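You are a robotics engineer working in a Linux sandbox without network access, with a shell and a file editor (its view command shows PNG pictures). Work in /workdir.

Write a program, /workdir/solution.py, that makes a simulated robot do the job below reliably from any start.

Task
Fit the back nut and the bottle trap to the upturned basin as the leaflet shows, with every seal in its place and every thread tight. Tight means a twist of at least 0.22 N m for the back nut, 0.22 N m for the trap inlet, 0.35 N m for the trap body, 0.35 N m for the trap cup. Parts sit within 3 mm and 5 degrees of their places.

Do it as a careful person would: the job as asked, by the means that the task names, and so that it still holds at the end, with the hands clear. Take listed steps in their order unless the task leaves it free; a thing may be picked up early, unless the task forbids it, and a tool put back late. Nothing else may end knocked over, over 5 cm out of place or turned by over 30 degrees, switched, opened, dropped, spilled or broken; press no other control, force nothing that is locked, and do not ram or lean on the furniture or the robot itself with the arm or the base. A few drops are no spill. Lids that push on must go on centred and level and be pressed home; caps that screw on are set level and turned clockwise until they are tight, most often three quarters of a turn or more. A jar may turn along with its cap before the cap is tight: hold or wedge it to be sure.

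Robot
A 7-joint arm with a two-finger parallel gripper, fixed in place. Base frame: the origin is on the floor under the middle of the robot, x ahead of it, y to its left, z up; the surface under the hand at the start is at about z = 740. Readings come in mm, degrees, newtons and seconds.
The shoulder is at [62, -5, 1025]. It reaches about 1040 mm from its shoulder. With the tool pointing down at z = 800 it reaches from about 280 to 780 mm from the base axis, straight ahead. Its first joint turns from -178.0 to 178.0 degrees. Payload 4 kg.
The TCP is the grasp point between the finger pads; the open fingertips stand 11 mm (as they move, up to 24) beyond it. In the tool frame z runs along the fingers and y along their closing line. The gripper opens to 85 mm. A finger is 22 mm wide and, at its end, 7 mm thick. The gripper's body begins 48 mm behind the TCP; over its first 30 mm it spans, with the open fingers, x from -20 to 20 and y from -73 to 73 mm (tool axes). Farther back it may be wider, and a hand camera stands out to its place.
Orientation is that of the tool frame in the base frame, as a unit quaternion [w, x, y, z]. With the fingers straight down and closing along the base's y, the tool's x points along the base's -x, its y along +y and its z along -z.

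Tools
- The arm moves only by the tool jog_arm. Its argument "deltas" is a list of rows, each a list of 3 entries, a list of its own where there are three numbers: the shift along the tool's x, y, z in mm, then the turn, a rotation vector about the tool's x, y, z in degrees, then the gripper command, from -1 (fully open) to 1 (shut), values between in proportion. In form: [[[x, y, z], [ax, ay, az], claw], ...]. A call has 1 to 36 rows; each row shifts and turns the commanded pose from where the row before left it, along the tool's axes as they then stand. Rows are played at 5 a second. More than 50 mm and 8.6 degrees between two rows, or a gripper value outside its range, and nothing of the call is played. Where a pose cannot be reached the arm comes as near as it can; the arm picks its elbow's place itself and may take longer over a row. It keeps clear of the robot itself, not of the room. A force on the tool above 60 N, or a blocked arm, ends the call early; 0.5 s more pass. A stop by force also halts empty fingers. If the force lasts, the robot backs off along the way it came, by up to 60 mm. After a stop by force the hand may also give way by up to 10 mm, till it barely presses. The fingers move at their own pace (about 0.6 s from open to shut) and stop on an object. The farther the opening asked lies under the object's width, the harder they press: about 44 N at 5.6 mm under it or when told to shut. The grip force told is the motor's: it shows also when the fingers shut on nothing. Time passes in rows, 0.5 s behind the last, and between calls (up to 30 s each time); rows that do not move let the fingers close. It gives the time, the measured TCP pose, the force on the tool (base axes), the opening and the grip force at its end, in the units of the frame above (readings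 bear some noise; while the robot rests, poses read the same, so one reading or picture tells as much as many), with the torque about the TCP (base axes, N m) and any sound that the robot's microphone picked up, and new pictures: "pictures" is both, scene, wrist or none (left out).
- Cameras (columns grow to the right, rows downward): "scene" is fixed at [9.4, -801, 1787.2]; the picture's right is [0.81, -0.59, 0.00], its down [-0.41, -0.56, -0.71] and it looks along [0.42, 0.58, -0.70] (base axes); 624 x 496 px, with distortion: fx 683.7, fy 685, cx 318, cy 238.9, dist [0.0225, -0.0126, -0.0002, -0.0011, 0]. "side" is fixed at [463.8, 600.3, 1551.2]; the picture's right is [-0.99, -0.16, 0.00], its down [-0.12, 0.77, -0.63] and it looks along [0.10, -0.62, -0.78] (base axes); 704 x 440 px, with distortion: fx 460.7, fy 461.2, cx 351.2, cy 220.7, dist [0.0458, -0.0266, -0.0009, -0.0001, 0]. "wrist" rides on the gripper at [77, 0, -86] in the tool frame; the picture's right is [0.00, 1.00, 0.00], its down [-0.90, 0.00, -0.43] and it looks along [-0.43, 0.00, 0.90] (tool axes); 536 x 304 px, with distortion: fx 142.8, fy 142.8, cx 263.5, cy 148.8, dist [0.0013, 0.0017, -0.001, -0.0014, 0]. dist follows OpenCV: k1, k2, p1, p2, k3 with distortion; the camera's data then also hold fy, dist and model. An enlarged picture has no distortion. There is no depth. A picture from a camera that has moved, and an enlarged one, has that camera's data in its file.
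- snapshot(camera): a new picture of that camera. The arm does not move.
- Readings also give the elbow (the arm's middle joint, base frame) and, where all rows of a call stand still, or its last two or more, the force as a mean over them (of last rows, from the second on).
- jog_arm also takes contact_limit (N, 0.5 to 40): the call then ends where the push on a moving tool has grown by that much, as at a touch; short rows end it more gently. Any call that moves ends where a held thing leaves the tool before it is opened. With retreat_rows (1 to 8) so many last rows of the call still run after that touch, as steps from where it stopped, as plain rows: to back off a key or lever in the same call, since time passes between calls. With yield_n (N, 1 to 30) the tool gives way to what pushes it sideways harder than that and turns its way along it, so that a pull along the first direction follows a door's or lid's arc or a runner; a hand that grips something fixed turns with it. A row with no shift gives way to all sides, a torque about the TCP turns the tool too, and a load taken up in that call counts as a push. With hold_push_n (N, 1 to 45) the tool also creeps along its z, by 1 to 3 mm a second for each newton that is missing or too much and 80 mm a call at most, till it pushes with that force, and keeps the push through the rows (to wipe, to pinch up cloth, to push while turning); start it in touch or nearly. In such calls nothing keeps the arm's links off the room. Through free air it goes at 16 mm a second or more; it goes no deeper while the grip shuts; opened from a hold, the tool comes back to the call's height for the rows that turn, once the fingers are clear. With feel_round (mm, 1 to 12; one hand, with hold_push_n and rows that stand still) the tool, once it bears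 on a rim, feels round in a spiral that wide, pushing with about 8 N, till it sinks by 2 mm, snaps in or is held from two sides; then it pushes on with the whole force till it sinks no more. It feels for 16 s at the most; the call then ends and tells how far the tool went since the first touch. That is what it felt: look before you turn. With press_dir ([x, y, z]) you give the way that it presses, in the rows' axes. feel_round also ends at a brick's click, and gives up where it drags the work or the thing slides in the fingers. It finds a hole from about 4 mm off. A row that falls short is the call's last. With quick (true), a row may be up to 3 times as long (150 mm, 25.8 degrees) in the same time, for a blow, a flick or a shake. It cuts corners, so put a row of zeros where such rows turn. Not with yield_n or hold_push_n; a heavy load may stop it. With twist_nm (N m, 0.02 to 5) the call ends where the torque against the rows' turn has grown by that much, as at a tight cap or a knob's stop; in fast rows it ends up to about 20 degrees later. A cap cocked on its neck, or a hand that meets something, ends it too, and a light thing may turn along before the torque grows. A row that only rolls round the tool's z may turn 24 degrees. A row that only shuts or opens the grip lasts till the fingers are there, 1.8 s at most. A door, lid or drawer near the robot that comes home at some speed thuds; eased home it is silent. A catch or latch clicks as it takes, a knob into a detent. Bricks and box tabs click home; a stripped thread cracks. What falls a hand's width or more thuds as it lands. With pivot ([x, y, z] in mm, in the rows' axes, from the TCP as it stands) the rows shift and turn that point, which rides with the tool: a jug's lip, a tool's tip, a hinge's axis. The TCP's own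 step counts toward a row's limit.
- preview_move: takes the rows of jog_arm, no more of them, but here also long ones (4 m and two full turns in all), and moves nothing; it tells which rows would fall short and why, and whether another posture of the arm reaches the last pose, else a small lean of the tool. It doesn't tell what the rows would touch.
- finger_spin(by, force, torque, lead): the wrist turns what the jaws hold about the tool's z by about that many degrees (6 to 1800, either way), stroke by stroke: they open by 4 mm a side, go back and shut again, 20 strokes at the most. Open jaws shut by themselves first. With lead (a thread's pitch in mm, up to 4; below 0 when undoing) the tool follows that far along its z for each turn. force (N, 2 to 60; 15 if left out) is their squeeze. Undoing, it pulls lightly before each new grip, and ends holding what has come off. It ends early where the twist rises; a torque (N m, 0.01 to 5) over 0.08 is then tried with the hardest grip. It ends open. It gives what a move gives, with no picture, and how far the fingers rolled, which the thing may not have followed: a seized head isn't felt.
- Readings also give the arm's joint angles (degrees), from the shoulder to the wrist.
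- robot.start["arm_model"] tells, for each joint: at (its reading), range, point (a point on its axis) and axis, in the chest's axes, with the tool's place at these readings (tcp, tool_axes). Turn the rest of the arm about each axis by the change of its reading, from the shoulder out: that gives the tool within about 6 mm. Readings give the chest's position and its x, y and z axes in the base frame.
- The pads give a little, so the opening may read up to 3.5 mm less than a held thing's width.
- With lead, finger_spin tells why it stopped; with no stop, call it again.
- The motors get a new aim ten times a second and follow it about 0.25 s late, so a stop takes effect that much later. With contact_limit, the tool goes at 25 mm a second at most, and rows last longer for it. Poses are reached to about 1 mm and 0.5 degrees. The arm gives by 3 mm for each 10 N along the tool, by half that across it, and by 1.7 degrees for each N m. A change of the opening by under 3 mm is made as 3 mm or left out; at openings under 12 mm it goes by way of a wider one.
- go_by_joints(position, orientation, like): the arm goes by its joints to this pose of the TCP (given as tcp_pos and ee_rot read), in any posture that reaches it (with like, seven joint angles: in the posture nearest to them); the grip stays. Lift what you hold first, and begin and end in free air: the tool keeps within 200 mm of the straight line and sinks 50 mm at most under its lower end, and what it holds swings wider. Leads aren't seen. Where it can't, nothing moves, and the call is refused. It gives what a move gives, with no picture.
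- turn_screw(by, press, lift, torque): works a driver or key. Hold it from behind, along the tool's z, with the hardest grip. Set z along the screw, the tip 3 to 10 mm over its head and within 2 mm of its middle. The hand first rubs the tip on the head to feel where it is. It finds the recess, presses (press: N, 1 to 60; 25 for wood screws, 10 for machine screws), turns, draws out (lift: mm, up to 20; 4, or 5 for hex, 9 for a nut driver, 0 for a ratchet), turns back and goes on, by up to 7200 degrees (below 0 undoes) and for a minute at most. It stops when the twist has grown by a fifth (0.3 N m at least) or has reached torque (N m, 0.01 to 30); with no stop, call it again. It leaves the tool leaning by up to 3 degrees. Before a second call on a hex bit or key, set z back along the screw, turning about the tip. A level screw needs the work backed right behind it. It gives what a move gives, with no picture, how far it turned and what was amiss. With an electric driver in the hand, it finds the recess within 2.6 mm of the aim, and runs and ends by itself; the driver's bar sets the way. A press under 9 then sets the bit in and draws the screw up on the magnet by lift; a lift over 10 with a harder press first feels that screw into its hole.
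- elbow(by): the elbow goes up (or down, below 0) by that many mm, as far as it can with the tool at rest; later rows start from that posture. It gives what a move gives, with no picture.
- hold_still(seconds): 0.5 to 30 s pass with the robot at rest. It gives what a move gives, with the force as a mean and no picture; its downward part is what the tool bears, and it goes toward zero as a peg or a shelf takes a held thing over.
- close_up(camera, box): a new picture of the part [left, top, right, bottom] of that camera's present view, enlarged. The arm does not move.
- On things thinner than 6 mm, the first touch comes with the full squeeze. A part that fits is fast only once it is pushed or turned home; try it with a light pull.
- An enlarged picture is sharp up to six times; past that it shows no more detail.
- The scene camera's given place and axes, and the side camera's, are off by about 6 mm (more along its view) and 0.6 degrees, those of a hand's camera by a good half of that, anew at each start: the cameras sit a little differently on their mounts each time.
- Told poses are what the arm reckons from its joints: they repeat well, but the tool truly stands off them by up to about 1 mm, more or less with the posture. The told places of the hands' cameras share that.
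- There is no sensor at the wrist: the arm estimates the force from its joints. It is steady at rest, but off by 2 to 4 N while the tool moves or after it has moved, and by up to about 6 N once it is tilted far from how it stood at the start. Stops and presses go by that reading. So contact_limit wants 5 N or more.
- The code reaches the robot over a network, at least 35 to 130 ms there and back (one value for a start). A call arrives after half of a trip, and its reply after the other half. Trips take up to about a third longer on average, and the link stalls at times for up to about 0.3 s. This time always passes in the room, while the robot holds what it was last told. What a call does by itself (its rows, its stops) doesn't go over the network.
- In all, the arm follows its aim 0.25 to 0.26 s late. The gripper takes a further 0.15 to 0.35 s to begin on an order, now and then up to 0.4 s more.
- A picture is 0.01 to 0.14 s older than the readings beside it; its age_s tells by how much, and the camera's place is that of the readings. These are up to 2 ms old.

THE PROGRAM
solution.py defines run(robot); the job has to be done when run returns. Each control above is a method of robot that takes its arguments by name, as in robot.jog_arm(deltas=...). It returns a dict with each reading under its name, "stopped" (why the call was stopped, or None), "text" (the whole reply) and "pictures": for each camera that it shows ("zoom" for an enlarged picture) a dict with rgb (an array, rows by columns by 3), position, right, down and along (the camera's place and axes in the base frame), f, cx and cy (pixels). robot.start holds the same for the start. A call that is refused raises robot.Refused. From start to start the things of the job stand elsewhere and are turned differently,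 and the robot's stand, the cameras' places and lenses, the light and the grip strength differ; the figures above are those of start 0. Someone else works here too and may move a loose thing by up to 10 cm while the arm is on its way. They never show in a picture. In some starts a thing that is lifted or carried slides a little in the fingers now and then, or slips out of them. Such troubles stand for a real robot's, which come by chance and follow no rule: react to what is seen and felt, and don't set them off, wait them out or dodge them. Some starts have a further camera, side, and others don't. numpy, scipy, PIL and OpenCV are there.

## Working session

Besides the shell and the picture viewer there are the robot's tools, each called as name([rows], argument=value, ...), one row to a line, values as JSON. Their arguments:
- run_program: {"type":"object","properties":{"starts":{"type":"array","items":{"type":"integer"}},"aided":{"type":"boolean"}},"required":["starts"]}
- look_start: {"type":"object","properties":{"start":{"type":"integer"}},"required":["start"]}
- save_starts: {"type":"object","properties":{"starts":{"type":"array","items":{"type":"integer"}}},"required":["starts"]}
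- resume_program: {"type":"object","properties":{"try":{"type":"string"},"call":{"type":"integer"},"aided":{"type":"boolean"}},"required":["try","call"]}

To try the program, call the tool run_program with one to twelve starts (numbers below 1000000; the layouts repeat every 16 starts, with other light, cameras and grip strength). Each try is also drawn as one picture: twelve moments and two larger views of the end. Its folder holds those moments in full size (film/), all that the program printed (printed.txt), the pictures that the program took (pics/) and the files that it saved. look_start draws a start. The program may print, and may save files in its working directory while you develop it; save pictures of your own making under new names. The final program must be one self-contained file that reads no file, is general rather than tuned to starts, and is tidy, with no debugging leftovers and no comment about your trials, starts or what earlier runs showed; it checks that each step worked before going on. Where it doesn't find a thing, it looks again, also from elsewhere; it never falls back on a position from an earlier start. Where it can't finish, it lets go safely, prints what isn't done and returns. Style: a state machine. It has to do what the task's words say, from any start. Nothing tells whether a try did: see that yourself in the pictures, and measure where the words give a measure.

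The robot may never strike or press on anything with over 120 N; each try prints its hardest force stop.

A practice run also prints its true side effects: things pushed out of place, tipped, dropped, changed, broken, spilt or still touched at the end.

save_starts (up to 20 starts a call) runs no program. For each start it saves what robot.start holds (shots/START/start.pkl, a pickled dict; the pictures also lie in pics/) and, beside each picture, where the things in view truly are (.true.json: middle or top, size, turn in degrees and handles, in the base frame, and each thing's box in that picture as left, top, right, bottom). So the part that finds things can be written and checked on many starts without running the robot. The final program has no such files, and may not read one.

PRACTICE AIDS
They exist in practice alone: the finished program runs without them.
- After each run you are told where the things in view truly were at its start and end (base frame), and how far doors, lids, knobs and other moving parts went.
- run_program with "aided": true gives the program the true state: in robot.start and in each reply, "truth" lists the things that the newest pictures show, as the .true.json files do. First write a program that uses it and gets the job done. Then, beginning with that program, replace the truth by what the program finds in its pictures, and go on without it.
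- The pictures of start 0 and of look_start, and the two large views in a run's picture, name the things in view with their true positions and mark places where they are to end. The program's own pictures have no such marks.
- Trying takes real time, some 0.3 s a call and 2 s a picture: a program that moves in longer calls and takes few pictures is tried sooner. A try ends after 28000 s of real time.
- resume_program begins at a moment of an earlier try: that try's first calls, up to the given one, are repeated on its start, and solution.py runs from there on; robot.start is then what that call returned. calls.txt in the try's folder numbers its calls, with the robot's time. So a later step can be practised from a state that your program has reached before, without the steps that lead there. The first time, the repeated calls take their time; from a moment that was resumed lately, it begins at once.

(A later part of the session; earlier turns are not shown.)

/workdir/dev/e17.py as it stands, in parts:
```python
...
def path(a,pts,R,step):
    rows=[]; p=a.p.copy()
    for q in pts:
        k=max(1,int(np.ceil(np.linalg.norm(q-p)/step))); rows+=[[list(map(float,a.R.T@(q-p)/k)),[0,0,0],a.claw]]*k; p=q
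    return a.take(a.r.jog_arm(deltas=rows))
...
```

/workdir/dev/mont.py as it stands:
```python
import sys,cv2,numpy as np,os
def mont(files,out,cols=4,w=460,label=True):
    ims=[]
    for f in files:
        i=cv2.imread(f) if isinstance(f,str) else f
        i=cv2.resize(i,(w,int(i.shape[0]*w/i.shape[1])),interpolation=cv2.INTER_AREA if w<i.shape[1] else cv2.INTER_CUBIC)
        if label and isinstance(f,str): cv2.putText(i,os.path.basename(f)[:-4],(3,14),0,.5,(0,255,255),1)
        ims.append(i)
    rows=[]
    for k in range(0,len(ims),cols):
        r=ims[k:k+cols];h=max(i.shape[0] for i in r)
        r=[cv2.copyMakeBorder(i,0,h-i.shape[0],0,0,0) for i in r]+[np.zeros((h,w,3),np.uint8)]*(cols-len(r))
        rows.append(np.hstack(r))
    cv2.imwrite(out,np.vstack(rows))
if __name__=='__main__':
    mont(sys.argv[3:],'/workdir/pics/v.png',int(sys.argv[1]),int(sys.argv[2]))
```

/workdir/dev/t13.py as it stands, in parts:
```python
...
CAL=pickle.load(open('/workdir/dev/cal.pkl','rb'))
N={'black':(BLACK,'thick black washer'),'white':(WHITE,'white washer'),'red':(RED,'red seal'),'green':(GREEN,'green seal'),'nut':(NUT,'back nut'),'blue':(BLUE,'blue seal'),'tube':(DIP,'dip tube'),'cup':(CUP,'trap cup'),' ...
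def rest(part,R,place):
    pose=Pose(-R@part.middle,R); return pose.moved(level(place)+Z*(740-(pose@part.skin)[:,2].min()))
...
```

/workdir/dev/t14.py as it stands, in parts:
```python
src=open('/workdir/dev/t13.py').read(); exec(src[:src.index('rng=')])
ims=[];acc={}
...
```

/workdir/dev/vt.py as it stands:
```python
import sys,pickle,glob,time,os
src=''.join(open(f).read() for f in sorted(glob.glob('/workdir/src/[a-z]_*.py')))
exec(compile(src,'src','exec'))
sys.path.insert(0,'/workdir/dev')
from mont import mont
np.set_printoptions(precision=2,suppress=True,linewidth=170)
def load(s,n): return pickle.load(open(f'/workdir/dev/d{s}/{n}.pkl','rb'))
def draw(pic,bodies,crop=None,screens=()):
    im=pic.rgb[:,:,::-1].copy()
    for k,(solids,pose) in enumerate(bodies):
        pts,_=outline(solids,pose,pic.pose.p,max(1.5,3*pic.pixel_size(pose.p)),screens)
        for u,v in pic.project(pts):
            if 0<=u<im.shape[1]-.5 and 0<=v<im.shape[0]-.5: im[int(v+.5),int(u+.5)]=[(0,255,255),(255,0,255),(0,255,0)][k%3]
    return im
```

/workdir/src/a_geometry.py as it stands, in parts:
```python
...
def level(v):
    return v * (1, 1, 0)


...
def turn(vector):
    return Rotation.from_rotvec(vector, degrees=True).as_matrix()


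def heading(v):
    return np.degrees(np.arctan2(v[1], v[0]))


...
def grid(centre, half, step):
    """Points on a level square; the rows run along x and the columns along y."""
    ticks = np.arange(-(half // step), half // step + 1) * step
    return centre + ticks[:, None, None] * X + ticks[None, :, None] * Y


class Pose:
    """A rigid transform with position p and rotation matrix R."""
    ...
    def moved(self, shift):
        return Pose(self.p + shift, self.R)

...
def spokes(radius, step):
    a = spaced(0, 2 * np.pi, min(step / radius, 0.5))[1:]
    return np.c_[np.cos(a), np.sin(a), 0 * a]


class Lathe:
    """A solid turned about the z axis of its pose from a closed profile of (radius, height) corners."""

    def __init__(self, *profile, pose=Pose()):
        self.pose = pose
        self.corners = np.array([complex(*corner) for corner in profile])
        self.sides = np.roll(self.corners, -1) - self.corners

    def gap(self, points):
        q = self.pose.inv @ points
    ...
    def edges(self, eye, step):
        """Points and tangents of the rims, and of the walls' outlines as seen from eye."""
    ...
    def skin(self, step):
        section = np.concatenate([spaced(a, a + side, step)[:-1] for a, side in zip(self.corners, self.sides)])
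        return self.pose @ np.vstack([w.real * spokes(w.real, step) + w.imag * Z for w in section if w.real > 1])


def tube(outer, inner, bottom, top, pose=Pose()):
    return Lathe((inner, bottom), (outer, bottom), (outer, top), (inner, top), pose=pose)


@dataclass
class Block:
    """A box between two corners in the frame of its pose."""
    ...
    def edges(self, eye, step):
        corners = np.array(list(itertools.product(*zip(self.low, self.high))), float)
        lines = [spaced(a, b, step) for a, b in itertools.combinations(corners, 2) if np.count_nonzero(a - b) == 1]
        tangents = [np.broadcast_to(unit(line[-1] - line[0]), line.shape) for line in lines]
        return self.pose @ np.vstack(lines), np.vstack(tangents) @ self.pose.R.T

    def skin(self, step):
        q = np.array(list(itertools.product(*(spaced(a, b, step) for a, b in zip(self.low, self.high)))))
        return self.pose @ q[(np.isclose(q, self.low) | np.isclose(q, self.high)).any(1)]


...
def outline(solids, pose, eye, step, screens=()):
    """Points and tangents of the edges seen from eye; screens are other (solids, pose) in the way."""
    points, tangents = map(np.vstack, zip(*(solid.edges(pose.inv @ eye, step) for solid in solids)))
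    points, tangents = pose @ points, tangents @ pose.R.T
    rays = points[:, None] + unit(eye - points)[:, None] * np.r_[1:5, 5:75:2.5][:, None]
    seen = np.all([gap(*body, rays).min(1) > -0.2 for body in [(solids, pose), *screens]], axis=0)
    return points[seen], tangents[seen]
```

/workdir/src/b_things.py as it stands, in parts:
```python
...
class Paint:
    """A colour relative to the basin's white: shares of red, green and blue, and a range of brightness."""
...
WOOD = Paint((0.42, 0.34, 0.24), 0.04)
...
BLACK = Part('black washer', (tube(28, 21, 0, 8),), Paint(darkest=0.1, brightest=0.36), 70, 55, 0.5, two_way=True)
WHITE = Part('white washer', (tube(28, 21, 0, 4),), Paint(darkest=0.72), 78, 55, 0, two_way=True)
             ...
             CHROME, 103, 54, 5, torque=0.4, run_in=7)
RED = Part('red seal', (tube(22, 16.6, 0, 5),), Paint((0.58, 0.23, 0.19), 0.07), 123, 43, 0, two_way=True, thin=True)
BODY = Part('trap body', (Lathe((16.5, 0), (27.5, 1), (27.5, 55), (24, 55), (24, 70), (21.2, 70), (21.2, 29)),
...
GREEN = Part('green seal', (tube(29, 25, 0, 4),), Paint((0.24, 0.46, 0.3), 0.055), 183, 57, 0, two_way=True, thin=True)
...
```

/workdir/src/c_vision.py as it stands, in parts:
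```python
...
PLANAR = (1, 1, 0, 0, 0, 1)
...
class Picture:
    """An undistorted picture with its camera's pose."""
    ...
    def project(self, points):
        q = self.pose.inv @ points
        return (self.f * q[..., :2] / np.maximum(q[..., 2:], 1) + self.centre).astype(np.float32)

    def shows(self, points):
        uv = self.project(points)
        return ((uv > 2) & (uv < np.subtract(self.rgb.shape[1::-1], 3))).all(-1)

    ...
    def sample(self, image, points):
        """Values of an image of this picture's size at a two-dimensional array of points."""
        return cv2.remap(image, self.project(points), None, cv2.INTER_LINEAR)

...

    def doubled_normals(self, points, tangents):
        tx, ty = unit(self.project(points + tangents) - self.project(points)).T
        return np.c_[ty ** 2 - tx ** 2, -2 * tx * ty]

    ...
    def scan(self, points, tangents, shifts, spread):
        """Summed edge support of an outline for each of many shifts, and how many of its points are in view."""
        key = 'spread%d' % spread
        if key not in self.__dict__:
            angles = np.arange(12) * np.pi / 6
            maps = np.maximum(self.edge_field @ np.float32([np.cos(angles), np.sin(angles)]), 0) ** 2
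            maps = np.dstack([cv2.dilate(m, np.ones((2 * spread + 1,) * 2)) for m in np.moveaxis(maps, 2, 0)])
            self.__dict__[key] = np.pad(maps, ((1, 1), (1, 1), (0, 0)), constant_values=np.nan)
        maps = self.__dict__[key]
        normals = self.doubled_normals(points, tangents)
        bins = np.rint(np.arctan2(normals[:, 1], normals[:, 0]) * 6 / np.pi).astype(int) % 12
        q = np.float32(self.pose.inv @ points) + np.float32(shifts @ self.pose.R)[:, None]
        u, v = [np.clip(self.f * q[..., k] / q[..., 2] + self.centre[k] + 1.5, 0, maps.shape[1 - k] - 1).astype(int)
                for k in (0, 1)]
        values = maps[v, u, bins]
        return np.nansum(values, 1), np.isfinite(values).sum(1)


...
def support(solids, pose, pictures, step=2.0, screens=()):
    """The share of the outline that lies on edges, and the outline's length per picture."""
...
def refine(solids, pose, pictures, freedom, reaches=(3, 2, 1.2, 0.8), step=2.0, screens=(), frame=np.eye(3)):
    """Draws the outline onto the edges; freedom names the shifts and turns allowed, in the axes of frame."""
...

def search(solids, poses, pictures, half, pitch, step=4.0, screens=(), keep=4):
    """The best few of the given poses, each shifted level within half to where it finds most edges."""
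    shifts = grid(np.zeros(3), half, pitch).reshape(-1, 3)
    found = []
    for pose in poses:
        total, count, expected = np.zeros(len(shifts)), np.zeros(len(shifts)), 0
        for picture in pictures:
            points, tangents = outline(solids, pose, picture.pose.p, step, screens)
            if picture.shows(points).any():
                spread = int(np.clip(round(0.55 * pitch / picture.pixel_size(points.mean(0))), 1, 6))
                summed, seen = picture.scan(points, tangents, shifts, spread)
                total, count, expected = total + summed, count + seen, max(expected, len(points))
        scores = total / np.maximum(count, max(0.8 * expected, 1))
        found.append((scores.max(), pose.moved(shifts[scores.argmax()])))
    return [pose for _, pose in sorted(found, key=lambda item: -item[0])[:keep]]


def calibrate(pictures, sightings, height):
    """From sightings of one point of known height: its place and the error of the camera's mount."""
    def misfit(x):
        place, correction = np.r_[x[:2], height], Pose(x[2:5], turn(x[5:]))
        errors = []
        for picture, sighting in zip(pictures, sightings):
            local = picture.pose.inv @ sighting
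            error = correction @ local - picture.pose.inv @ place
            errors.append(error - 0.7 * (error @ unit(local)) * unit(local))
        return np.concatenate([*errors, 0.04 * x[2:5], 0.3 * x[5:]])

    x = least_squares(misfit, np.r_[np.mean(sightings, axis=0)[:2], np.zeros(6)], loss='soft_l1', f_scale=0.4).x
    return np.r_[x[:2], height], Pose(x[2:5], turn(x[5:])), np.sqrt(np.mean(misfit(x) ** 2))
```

View /workdir/pics/v.png

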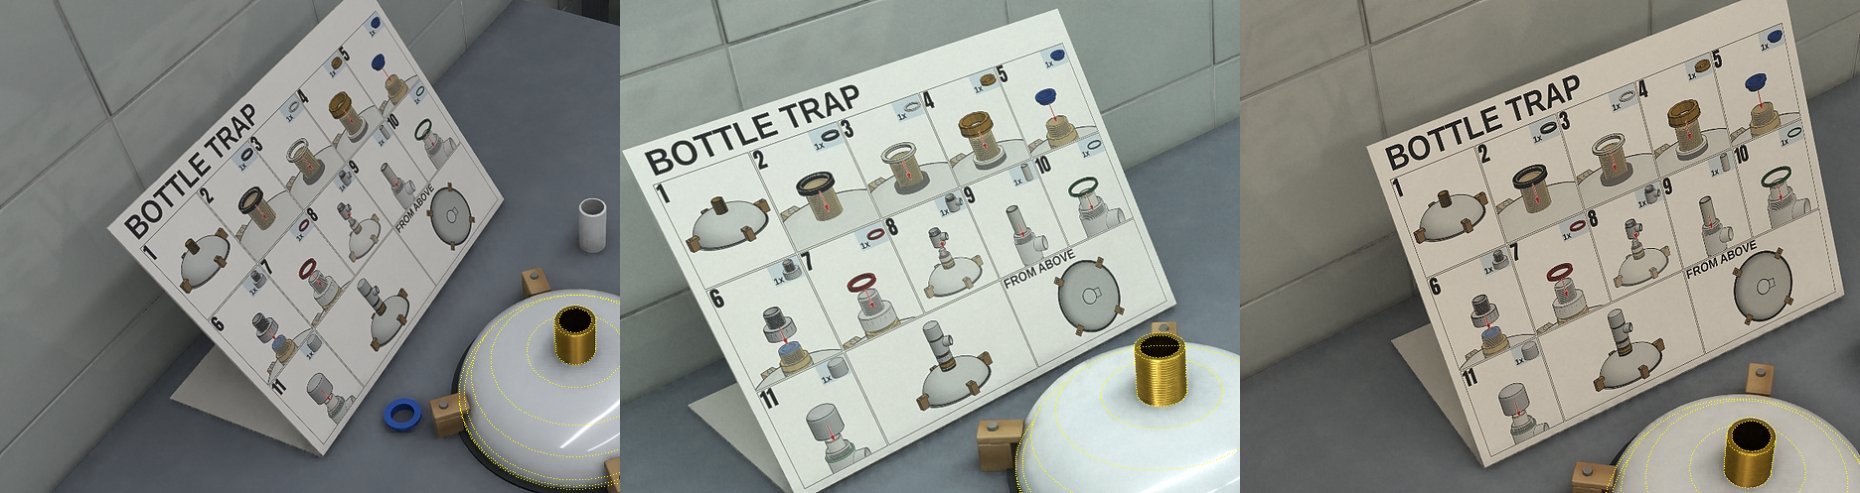

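```bash
cd /workdir
cat >> src/b_things.py <<'E'

STUB_TOP = 114.7
STUB_BORE = (tube(16.2, 0, 0, 0.01),)
STUB = tube(20.5, 16.2, 70, STUB_TOP)
CLAMPS = tuple(Block((115, -11.5, 0), (154.5, 11.5, 37), Pose(R=turn(angle * Z))) for angle in (45, 135, 225, 315))
BASIN_MARKS = (tube(128, 0, 0, 4), STUB)
BASIN = (Lathe((0, 0), (128, 0), (128, 5), (122, 6), (114, 33), (92, 57), (52, 70), (0, 70)), STUB, *CLAMPS)
SHEET = Block((0, -210, -297), (1, 210, 0), Pose((38, 0, 265), turn(26.8 * Y)))
LEAFLET = (Block(SHEET.low, (12, 210, 0), SHEET.pose), Block((-96, -210, 0), (96, 210, 3)))
PEDESTAL_TOP = 20.0
PEDESTALS = {BLACK: (-90, -50, 0), WHITE: (0, 50, 0), RED: (-90, 50, 0), GREEN: (90, -50, 0)}
BOARD = (Block((-130, -90, 0), (130, 90, 12)),
         *(Lathe((0, 12), (ring.radius - 2.4, 12), (ring.radius - 2.4, 20), (ring.bore - 2.6, 20), (ring.bore - 2.6, 23),
                 (0, 23), pose=Pose(place)) for ring, place in PEDESTALS.items()))
E
python3 - <<'E'
s=open('/workdir/src/c_vision.py').read()
i=s.index('def search'); j=s.index('def calibrate')
s=s[:i]+'''def search(solids, poses, pictures, shifts, pitch, step=4.0, screens=(), keep=3):
    """The best few of the given poses, each moved by the one of the shifts at which it finds most edges."""
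    shifts = np.reshape(shifts, (-1, 3))
    found = []
    for pose in poses:
        total, count, expected = np.zeros(len(shifts)), np.zeros(len(shifts)), 1
        for picture in pictures:
            points, tangents = outline(solids, pose, picture.pose.p, step, screens)
            if len(points):
                spread = round(0.55 * pitch * picture.f / np.linalg.norm(points.mean(0) - picture.pose.p))
                summed, seen = picture.scan(points, tangents, shifts, int(np.clip(spread, 1, 6)))
                total, count, expected = total + summed, count + seen, max(expected, len(points))
        scores = total / np.maximum(count, 0.8 * expected)
        found.append((scores.max(), pose.moved(shifts[scores.argmax()])))
    return [pose for _, pose in sorted(found, key=lambda item: -item[0])[:keep]]


def best_fit(solids, poses, pictures, freedom, reaches, step):
    """Refines each pose and returns the best with its support."""
    fits = [refine(solids, pose, pictures, freedom, reaches, step) for pose in poses]
    return max(((pose, support(solids, pose, pictures, step)[0]) for pose in fits), key=lambda fit: fit[1])


'''+s[j:]
open('/workdir/src/c_vision.py','w').write(s)
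E
cat > src/d_room.py <<'E'


# ---------------------------------------------------------------- what is known of the room

def disc(radius, hole=-1):
    """An averaging kernel in the form of a disc or a ring; sizes in cells."""
    distance = np.linalg.norm(grid(np.zeros(3), np.ceil(radius), 1), axis=-1)
    kernel = np.float32((distance <= radius) & (distance > hole))
    return kernel / kernel.sum()


class Room:
    """Where the fixed things and the parts were last seen."""
    CELL = 4

    def __init__(self):
        self.table = 740.0
        self.basin = self.leaflet = self.board = None
        self.white = np.full(3, 175.0)
        self.table_edge = None
        self.loose = {}
        self.fitted = {}

    def bodies(self, without=()):
        """Everything known, as pairs of solids and pose."""
        fixed = [(BASIN, self.basin), (LEAFLET, self.leaflet), (BOARD, self.board)]
        parts = [(part.solids, pose) for part, pose in {**self.loose, **self.fitted}.items() if part not in without]
        return [(solids, pose) for solids, pose in fixed + parts if pose is not None]

    def stack(self, without=()):
        return [(BASIN[:2], self.basin)] + [(p.solids, pose) for p, pose in self.fitted.items() if p not in without]

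    def gap(self, points, without=()):
        """The least distance from any of the points to the table or to a thing."""
        least = points[:, 2].min() - self.table
        for solids, pose in self.bodies(without):
            for solid in solids:
                centre, radius = solid.ball
                near = points[np.linalg.norm(points - pose @ centre, axis=1) < radius + min(max(least, 0), 40)]
                if len(near):
                    least = min(least, solid.gap(pose.inv @ near).min())
        return least

    def goal(self, part):
        """Where a part belongs; the body's outlet points to the right, midway between two clamps."""
        return self.basin @ Pose(part.seat * Z, turn(-90 * Z))

    def cells(self, height):
        return grid((650, 0, self.table + height), 760, self.CELL)

    def likeness(self, paint, picture):
        return np.float32(paint.likeness(picture.rgb / self.white))

    def top_view(self, paint, pictures, height):
        return np.max([picture.sample(self.likeness(paint, picture), self.cells(height)) for picture in pictures], axis=0)

    def colour_at(self, pictures, points):
        return np.median(np.vstack([p.sample(p.rgb, points[None])[0][p.shows(points)] for p in pictures]), axis=0)

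    def find_basin(self, pictures):
        start = Pose((650, 0, self.table))
        poses = search(BASIN_MARKS, [start], pictures, grid(np.zeros(3), 400, 4), 4, 6)
        pose, share = best_fit(BASIN_MARKS, poses, pictures, PLANAR, (6, 4, 3), 3)
        if share < 0.2:
            return False
        turned = [pose.turned(angle * Z, pose.p) for angle in range(-44, 45, 2)]
        pose = max(turned, key=lambda candidate: support(CLAMPS, candidate, pictures, 4)[0])
        self.basin = refine((*CLAMPS, STUB), pose, pictures, PLANAR, (4, 3, 2))
        self.white = self.colour_at(pictures, self.basin @ (70 * spokes(70, 5) + 65 * Z))
        return True

    def find_table(self, pictures):
        """The outline of the table top, from the colour that it has round the basin."""
        colour = self.colour_at(pictures, self.basin @ (175 * spokes(175, 10))) / self.white
        paint = Paint(tuple(colour / colour.sum()), 0.012, 0.6 * colour.max(), 1.4 * colour.max())
        top = cv2.blur(self.top_view(paint, pictures, 0), (5, 5)) > 0.3
        top = cv2.morphologyEx(np.uint8(top), cv2.MORPH_OPEN, np.ones((7, 7)))
        patches = cv2.findContours(top, cv2.RETR_EXTERNAL, cv2.CHAIN_APPROX_SIMPLE)[0]
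        columns, rows = np.vstack([p for p in patches if cv2.contourArea(p) >= 0.2 * max(map(cv2.contourArea, patches))]
                                  )[:, 0].T
        corners = np.float32(self.cells(0)[rows, columns, :2])
        self.table_edge = cv2.convexHull(corners if self.table_edge is None else np.vstack([corners, self.table_edge[:, 0]]))

    def margin(self, point):
        """How far a point lies inside the table's edge."""
        return cv2.pointPolygonTest(self.table_edge, (float(point[0]), float(point[1])), True)

    def find_leaflet(self, pictures):
        behind = self.basin.p + 290 * X
        poses = [Pose(behind, turn(angle * Z)) for angle in np.arange(-24, 25, 1.5)]
        poses = search((SHEET,), poses, pictures, grid(np.zeros(3), 200, 5), 5, 14, keep=6)
        pose, share = best_fit((SHEET,), poses, pictures, PLANAR, (8, 5, 3), 6)
        self.leaflet = pose
        return share

    def find_board(self, pictures):
        wood = cv2.morphologyEx(np.uint8(self.top_view(WOOD, pictures, 12) > 0.5), cv2.MORPH_CLOSE, np.ones((5, 5)))
        wood = cv2.filter2D(np.float32(wood), -1, disc(80 / self.CELL))
        wood *= np.linalg.norm(self.cells(0) - self.basin.p, axis=-1) < 700
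        if wood.max() < 0.4:
            return False
        centre = self.cells(0)[np.unravel_index(wood.argmax(), wood.shape)]
        poses = [Pose(centre, turn(angle * Z)) for angle in range(0, 180, 3)]
        poses = search(BOARD[:1], poses, pictures, grid(np.zeros(3), 80, 5), 5, 14)
        poses += [pose.turned(180 * Z, pose.p) for pose in poses]
        self.board, share = best_fit(BOARD, poses, pictures, PLANAR, (6, 4, 3), 4)
        return share

    def unexplained(self, picture, without):
        """Which pixels do not belong to a known thing; the board is left in since parts lie on it."""
        mask = np.ones(picture.rgb.shape[:2], np.float32)
        for solids, pose in self.bodies(without):
            for solid in () if solids is BOARD else solids:
                points = pose @ solid.skin(25)
                uv = picture.project(points[(picture.pose.inv @ points)[:, 2] > 40])
                if len(uv) > 2:
                    cv2.fillConvexPoly(mask, cv2.convexHull(np.int32(uv)), 0)
        return cv2.erode(mask, np.ones((7, 7)))

    def likely_places(self, part, pictures):
        """Places on the table, best first, where something of the part's colour and size is not accounted for."""
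        cells = self.cells(15 if part.flat else 28)
        cue = np.zeros(cells.shape[:2], np.float32)
        for picture in pictures:
            sharp = cv2.dilate(np.clip(np.linalg.norm(picture.edge_field, axis=2) * 4 - 1.8, 0, 1), np.ones((3, 3)))
            image = self.likeness(part.paint, picture) * sharp * self.unexplained(picture, [part])
            view = picture.sample(cv2.blur(image, (2, 2)), cells)
            kernel = disc(part.radius / self.CELL + 0.5, part.bore / self.CELL - 0.5) if part.flat else disc(28 / self.CELL)
            cue = np.maximum(cue, cv2.filter2D(view, -1, kernel))
        peaks = np.argwhere((cue == cv2.dilate(cue, np.ones((19, 19)))) & (cue > 0.06))
        peaks = sorted(map(tuple, peaks), key=lambda peak: -cue[peak])
        return [(cells[peak], cue[peak]) for peak in peaks if self.margin(cells[peak]) > 20]
E
python3 - <<'E'
s=open('/workdir/src/a_geometry.py').read()
s=s.replace('''class Lathe:
''','''class Solid:
    @cached_property
    def ball(self):
        """Centre and radius of a ball that holds the solid."""
        points = self.skin(10)
        centre = (points.min(0) + points.max(0)) / 2
        return centre, np.linalg.norm(points - centre, axis=1).max() + 1


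class Lathe(Solid):
''').replace("@dataclass\nclass Block:","@dataclass\nclass Block(Solid):")
open('/workdir/src/a_geometry.py','w').write(s)
E
cat > dev/t17.py <<'E'
src=open('/workdir/dev/t13.py').read(); exec(src[:src.index('def rest')])
ims=[]
for s in map(int,sys.argv[2:]):
    P=[Picture(load(s,'sur%d'%k),Pose(*CAL[s][1:])) for k in range(5)]; T=load(s,'inlet2')['truth']; r=Room(); t=[time.time()]
    r.find_basin(P); t.append(time.time()); r.find_table(P); a=r.find_leaflet(P); t.append(time.time()); b=r.find_board(P); t.append(time.time())
    print(s,'basin',(r.basin.p-CAL[s][0])[:2],'%.1f'%heading(r.basin.R[:,0]),'leaf',r.leaflet.p[:2].round(),'%.1f %.2f'%(heading(r.leaflet.R[:,0])-90,a),'board err',(r.board@PEDESTALS[RED]-T['red seal']['centre'])[:2].round(),'%.2f'%b,np.diff(t).round(1))
    o=''
    for n in ('red','green','blue','nut','black','white','cup'):
        part=N[n][0]; L=r.likely_places(part,P); o+=' | '+n
        for c,v in L[:2 if n!='cup' else 6]:
            k=min(N,key=lambda k:np.hypot(*(c-T[N[k][1]]['centre'])[:2])); d=np.hypot(*(c-T[N[k][1]]['centre'])[:2]); o+=' %s%d:%.2f'%(k[:3] if k!=n else '*',d,v)
        if n!='cup': r.loose[part]=Pose(np.array(T[N[n][1]]['centre'])-part.middle)
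    print('   ',o)
    cells=r.cells(0); top=np.max([p.sample(p.rgb,cells) for p in P],0)[::-1,::-1,::-1].copy()
    f=lambda q:np.int32(np.c_[760-q[:,1],650+760-q[:,0]]/4)
    cv2.polylines(top,[f(r.table_edge[:,0])],True,(0,255,255)); cv2.polylines(top,[f(r.leaflet@np.array([[-96,-210,0],[-96,210,0],[96,210,0],[96,-210,0]]))],True,(255,0,255)); ims.append(top[40:320])
mont(ims,sys.argv[1],4,381)
E
(python3 dev/t17.py pics/a.png 0 1 2 3 4 5 6 7 > /tmp/a.txt 2>&1 & python3 dev/t17.py pics/b.png 8 9 10 11 12 13 14 15 >/tmp/b.txt 2>&1; wait; cat /tmp/a.txt /tmp/b.txt); python3 dev/mont.py 1 1524 pics/a.png pics/b.png
```

```text
src:366: RuntimeWarning: divide by zero encountered in divide
0 basin [-0.77  0.26] 0.0 leaf [976. -62.] -97.0 0.71 board err [-2. -1.] 0.51 [3.8 6.6 4.7]
     | red *3:0.53 | green *3:0.25 *55:0.06 | blue *4:0.54 | nut *1:0.36 | black *7:0.26 inl10:0.17 | white *4:0.66 cup3:0.36 | cup *5:0.78 bod16:0.66 inl7:0.53 tub4:0.43 blu177:0.15 gre35:0.12
1 basin [-1.57  0.66] 0.1 leaf [ 882. -117.] -84.2 0.71 board err [-2. -0.] 0.49 [3.7 6.1 4.8]
     | red *1:0.48 | green *3:0.25 *52:0.06 | blue *2:0.58 | nut *2:0.36 | black *2:0.22 inl1:0.21 | white *2:0.61 bod37:0.28 | cup bod11:0.64 inl5:0.54 *8:0.50 tub9:0.41 gre295:0.18 gre37:0.13
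2 basin [-0.3   1.46] -0.0 leaf [905. -66.] -94.5 0.61 board err [-0.  2.] 0.43 [3.8 5.7 4.6]
     | red *3:0.48 | green *2:0.12 | blue *3:0.59 | nut *2:0.48 | black inl5:0.27 tub41:0.19 | white *3:0.66 bod25:0.31 | cup *2:0.78 inl5:0.59 bod5:0.57 tub6:0.47 gre61:0.15 blu165:0.12
3 basin [-0.51  0.32] 0.0 leaf [919. -67.] -87.7 0.69 board err [ 0. -1.] 0.45 [3.7 5.8 4.8]
     | red *3:0.45 | green *2:0.30 *54:0.07 | blue *3:0.58 | nut *2:0.59 | black inl10:0.24 *4:0.21 | white *0:0.60 bod23:0.29 | cup *3:0.75 bod6:0.63 inl12:0.58 tub4:0.43 bla87:0.13 bla53:0.13
4 basin [-0.14 -1.16] -0.3 leaf [ 912. -258.] -88.5 0.69 board err [-2. -0.] 0.40 [3.7 4.6 3.5]
     | red *2:0.43 | green *5:0.17 | blue *3:0.54 | nut *2:0.36 | black *3:0.24 inl9:0.18 | white *2:0.59 inl3:0.37 | cup bod15:0.62 inl5:0.60 *5:0.50 tub1:0.39 blu189:0.10 gre31:0.10
5 basin [ 0.05 -0.87] -0.3 leaf [ 899. -156.] -90.3 0.70 board err [-0.  0.] 0.47 [3.3 5.6 4.3]
     | red *2:0.48 | green *4:0.23 *56:0.06 | blue *3:0.52 | nut *2:0.58 | black *1:0.25 inl8:0.18 | white *3:0.57 bod12:0.28 | cup bod5:0.70 inl6:0.57 *3:0.45 tub2:0.44 gre286:0.15 gre289:0.13
6 basin [-0.57  0.81] 0.1 leaf [951.  17.] -90.4 0.67 board err [-2. -0.] 0.45 [3.6 5.7 4. ]
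     | red *1:0.44 | green *2:0.22 | blue *2:0.58 | nut *1:0.38 | black inl3:0.27 *5:0.22 | white *0:0.63 bod27:0.28 | cup bod10:0.59 inl9:0.51 tub7:0.46 *7:0.39 bod299:0.37 bod285:0.27
7 basin [-0.76  0.4 ] -0.3 leaf [ 895. -172.] -88.7 0.71 board err [-2.  2.] 0.48 [3.4 6.  4.7]
     | red *4:0.43 | green *3:0.32 *49:0.08 | blue *4:0.51 | nut *5:0.42 | black nut356:0.40 nut333:0.39 | white *2:0.63 inl2:0.47 | cup inl2:0.67 bod9:0.56 tub3:0.47 nut246:0.42 nut256:0.40 whi472:0.39
src:366: RuntimeWarning: divide by zero encountered in divide
8 basin [0.05 0.57] 0.1 leaf [910. -87.] -91.5 0.59 board err [-1.  2.] 0.45 [4.  6.5 4.6]
     | red *2:0.44 | green *2:0.19 | blue *4:0.51 | nut *5:0.44 | black *5:0.28 inl7:0.19 | white *2:0.68 bod16:0.34 | cup inl6:0.57 bod2:0.55 tub4:0.51 *6:0.39 bod320:0.36 gre66:0.21
9 basin [-0.6  -0.24] 0.0 leaf [ 971. -119.] -93.8 0.71 board err [1. 0.] 0.46 [3.9 6.8 5.2]
     | red *4:0.51 | green *4:0.20 | blue *3:0.51 | nut *0:0.40 | black *2:0.22 red218:0.19 | white *3:0.63 bod10:0.40 | cup bod6:0.67 *7:0.63 inl16:0.52 tub4:0.46 bod210:0.38 red222:0.33
10 basin [-0.82  1.73] -0.0 leaf [882. -68.] -92.2 0.55 board err [-2.  2.] 0.43 [3.8 6.6 4.9]
     | red *4:0.39 | green *2:0.19 | blue *0:0.47 | nut *2:0.44 | black *5:0.25 tub34:0.14 | white *1:0.66 inl5:0.54 | cup inl1:0.74 *1:0.57 bod16:0.48 tub3:0.45 *114:0.11 *85:0.11
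11 basin [-0.1   0.02] -0.1 leaf [ 909. -138.] -92.7 0.69 board err [-1. -1.] 0.46 [4.  6.5 4.9]
     | red *2:0.47 | green *5:0.18 *51:0.07 | blue *6:0.49 | nut *3:0.40 | black inl8:0.19 *3:0.17 | white *2:0.62 inl0:0.43 | cup bod10:0.71 *4:0.71 inl4:0.59 tub6:0.48 gre247:0.12 tub105:0.11
12 basin [-0.14  0.72] 0.0 leaf [ 891. -211.] -86.2 0.72 board err [-0.  1.] 0.49 [3.2 5.1 4. ]
     | red *1:0.45 | green *2:0.19 | blue *8:0.49 | nut *3:0.42 | black *3:0.20 bod17:0.18 | white *2:0.62 inl3:0.44 | cup inl6:0.68 *5:0.62 bod17:0.60 tub11:0.44 gre343:0.19 gre353:0.18
13 basin [-0.55 -0.16] -0.0 leaf [958. -77.] -93.6 0.68 board err [-1. -0.] 0.46 [3.7 6.  4.8]
     | red *3:0.49 | green *2:0.21 *51:0.08 | blue *0:0.56 | nut *3:0.52 | black *3:0.27 cup254:0.21 | white *0:0.65 inl3:0.41 | cup *3:0.78 bod22:0.61 inl3:0.60 tub6:0.46 *263:0.38 red254:0.38
14 basin [-1.09 -1.07] 0.1 leaf [ 884. -157.] -93.7 0.70 board err [-1. -2.] 0.50 [3.6 5.8 4.3]
     | red *5:0.51 | green *3:0.22 *54:0.06 | blue *4:0.52 | nut *2:0.57 | black *2:0.23 bod15:0.17 | white *1:0.58 inl6:0.52 | cup inl4:0.73 bod11:0.69 *7:0.50 tub8:0.40 inl325:0.25 gre276:0.21
15 basin [-0.83 -1.36] 0.2 leaf [973.   4.] -92.2 0.70 board err [ 1. -3.] 0.49 [3.7 6.3 5.1]
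     | red *8:0.48 | green *4:0.29 *56:0.07 | blue *5:0.54 | nut *3:0.54 | black inl8:0.34 bod312:0.30 | white *9:0.61 bod2:0.31 | cup bod24:0.73 *5:0.56 inl4:0.54 tub10:0.49 bod310:0.45 *400:0.39
```

View /workdir/pics/v.png

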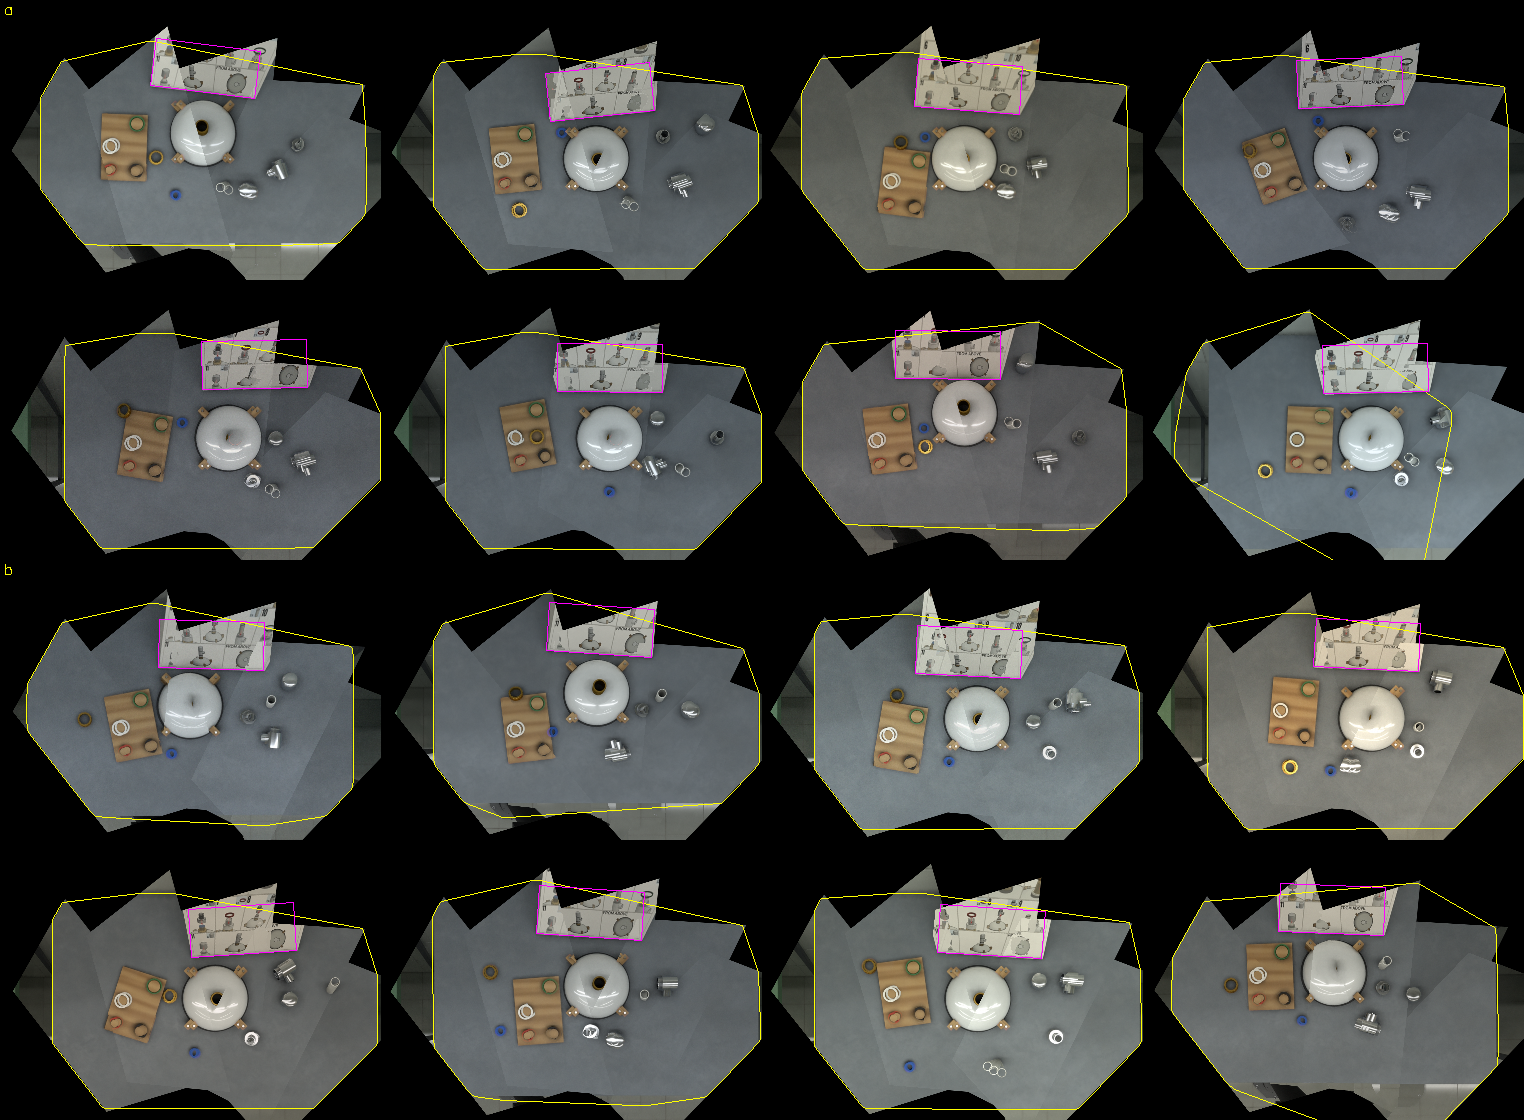

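```bash
cd /workdir; python3 - <<'E'
import re
s=open('/workdir/src/d_room.py').read()
i=s.index('    def find_table'); j=s.index('    def find_leaflet'); s=s[:i]+s[j:]
s=s.replace("        self.table_edge = None\n","")
i=s.index('    def likely_places')
s=s[:i]+'''    def likely_places(self, part, pictures):
        """Places, best first, where something of the part's colour and size stands alone and unaccounted for."""
        cells = self.cells(15 if part.flat else 28)
        cue = np.zeros(cells.shape[:2], np.float32)
        if part.flat:
            kernel = disc(part.radius / self.CELL + 0.5, part.bore / self.CELL - 0.5)
            around = disc(part.bore / self.CELL - 1)
        else:
            kernel, around = disc(28 / self.CELL), disc(80 / self.CELL, 55 / self.CELL)
        for picture in pictures:
            image = self.likeness(part.paint, picture) * picture.busy * self.unexplained(picture, [part])
            view = picture.sample(cv2.blur(image, (2, 2)), cells)
            cue = np.maximum(cue, cv2.filter2D(view, -1, kernel) - 0.8 * cv2.filter2D(view, -1, around))
        reach = np.linalg.norm(level(cells), axis=-1)
        cue *= (reach > 280) & (reach < 1050) & (cells[..., 0] > 170)
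        peaks = np.argwhere((cue == cv2.dilate(cue, np.ones((19, 19)))) & (cue > 0.06))
        return [(cells[peak], cue[peak]) for peak in sorted(map(tuple, peaks), key=lambda peak: -cue[peak])]
'''
open('/workdir/src/d_room.py','w').write(s)
s=open('/workdir/src/c_vision.py').read()
s=s.replace('''    def doubled_normals(''','''    @cached_property
    def busy(self):
        """From 0 where the picture is plain to 1 at clear edges."""
        return cv2.dilate(np.clip(np.linalg.norm(self.edge_field, axis=2) * 4 - 1.8, 0, 1), np.ones((3, 3)))

    def doubled_normals(''').replace("q[..., k] / q[..., 2] +","q[..., k] / np.maximum(q[..., 2], 1) +")
open('/workdir/src/c_vision.py','w').write(s)
E
cat > dev/t18.py <<'E'
src=open('/workdir/dev/t13.py').read(); exec(src[:src.index('def rest')])
for s in map(int,sys.argv[1:]):
    P=[Picture(load(s,'sur%d'%k),Pose(*CAL[s][1:])) for k in range(5)]; T=load(s,'inlet2')['truth']; r=Room()
    f='/tmp/room%d.pkl'%s
    if not os.path.exists(f):
        r.find_basin(P); r.find_leaflet(P); r.find_board(P); pickle.dump(r.__dict__,open(f,'wb'))
    r.__dict__.update(pickle.load(open(f,'rb')))
    if s in (7,0): print([np.median(p.rgb.reshape(-1,3),0) for p in P], [np.median(load(s,n)['rgb'].reshape(-1,3),0) for n in ('cup0','cal0','tube1')], r.white)
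    o=''
    for n in ('black','white','red','green','blue','nut','cup'):
        part=N[n][0]; L=r.likely_places(part,P)
        if n in('black','white','cup'):
          o+=' | '+n
          for c,v in L[:2 if n!='cup' else 6]:
            k=min(N,key=lambda k:np.hypot(*(c-T[N[k][1]]['centre'])[:2])); d=np.hypot(*(c-T[N[k][1]]['centre'])[:2]); o+=' %s%d:%.2f'%(k[:3] if k!=n else '*',d,v)
        if n!='cup': r.loose[part]=Pose(np.array(T[N[n][1]]['centre'])-part.middle)
    print(s,o)
E
(python3 dev/t18.py 0 1 2 3 4 5 6 7 > /tmp/a.txt 2>&1 & python3 dev/t18.py 8 9 10 11 12 13 14 15 >/tmp/b.txt 2>&1; wait; cat /tmp/a.txt /tmp/b.txt)
```

```text
[array([100., 107., 108.]), array([113., 119., 109.]), array([ 95., 101., 103.]), array([ 93., 100., 102.]), array([ 98., 106., 108.])] [array([ 96., 103., 105.]), array([149., 154., 150.]), array([ 92.,  99., 100.])] [164. 171. 168.]
0  | black *7:0.26 whi325:0.19 | white *4:0.66 bod362:0.29 | cup *5:0.74 bod16:0.65 inl7:0.53 tub4:0.36 *254:0.36 bod338:0.35
1  | black whi361:0.24 cup325:0.24 | white *2:0.61 bod37:0.26 | cup bod8:0.62 inl5:0.53 *8:0.49 tub9:0.40 whi348:0.24 tub271:0.24
2  | black bod396:0.21 tub36:0.19 | white *3:0.66 bod25:0.29 | cup *2:0.73 inl5:0.58 bod5:0.55 tub6:0.39 nut410:0.27 *308:0.26
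3  | black nut291:0.22 *4:0.21 | white *0:0.60 bod34:0.25 | cup *3:0.74 bod6:0.61 inl12:0.58 tub4:0.42 nut293:0.29 bod410:0.22
4  | black *3:0.24 red308:0.22 | white *2:0.58 bod41:0.28 | cup bod9:0.62 inl5:0.57 *5:0.47 tub1:0.34 red269:0.29 red274:0.27
5  | black whi324:0.31 red338:0.26 | white *3:0.57 bod16:0.25 | cup bod5:0.65 inl6:0.56 *3:0.42 tub6:0.39 red318:0.32 whi407:0.27
6  | black bod268:0.24 bod320:0.23 | white *0:0.63 bod36:0.25 | cup bod10:0.57 inl9:0.50 tub7:0.44 *7:0.39 bod259:0.31 bod299:0.29
[array([ 99., 110., 115.]), array([102., 111., 109.]), array([112., 120., 124.]), array([106., 118., 124.]), array([108., 120., 126.])] [array([103., 115., 120.]), array([178., 190., 189.]), array([ 92., 102., 107.])] [186.5 200.  200.5]
7  | black nut302:0.38 nut331:0.36 | white *2:0.63 cup11:0.26 | cup *1:0.77 inl2:0.61 bod9:0.54 tub3:0.39 whi469:0.36 nut246:0.35
8  | black *5:0.28 cup277:0.17 | white *2:0.68 bod13:0.22 | cup inl6:0.56 bod2:0.53 tub4:0.48 *6:0.38 bod316:0.30 red258:0.28
9  | black nut344:0.32 whi338:0.29 | white *3:0.63 cup17:0.24 | cup bod6:0.63 *7:0.63 inl16:0.52 tub6:0.42 *368:0.37 bod276:0.37
10  | black *5:0.25 bod268:0.24 | white *1:0.65 inl5:0.34 | cup inl1:0.73 *1:0.56 bod16:0.43 tub3:0.36 inl344:0.27 nut348:0.21
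11  | black whi334:0.24 whi330:0.22 | white *2:0.62 inl4:0.22 | cup bod10:0.69 *4:0.68 inl0:0.57 tub5:0.40 red315:0.32 red290:0.26
12  | black tub199:0.25 tub257:0.24 | white *2:0.62 inl3:0.27 | cup inl6:0.66 bod17:0.58 *5:0.57 tub11:0.43 whi322:0.28 inl274:0.21
13  | black *3:0.27 nut278:0.25 | white *0:0.65 inl3:0.20 | cup *3:0.75 bod22:0.59 inl3:0.56 tub3:0.39 red255:0.34 *264:0.30
14  | black nut290:0.35 nut265:0.28 | white *1:0.58 inl6:0.27 | cup inl4:0.71 bod11:0.67 *4:0.48 tub8:0.39 nut226:0.29 bod283:0.27
15  | black *4:0.21 bod344:0.19 | white *9:0.61 bod16:0.20 | cup bod14:0.67 *5:0.55 inl4:0.49 tub13:0.45 bod331:0.34 *398:0.33
```

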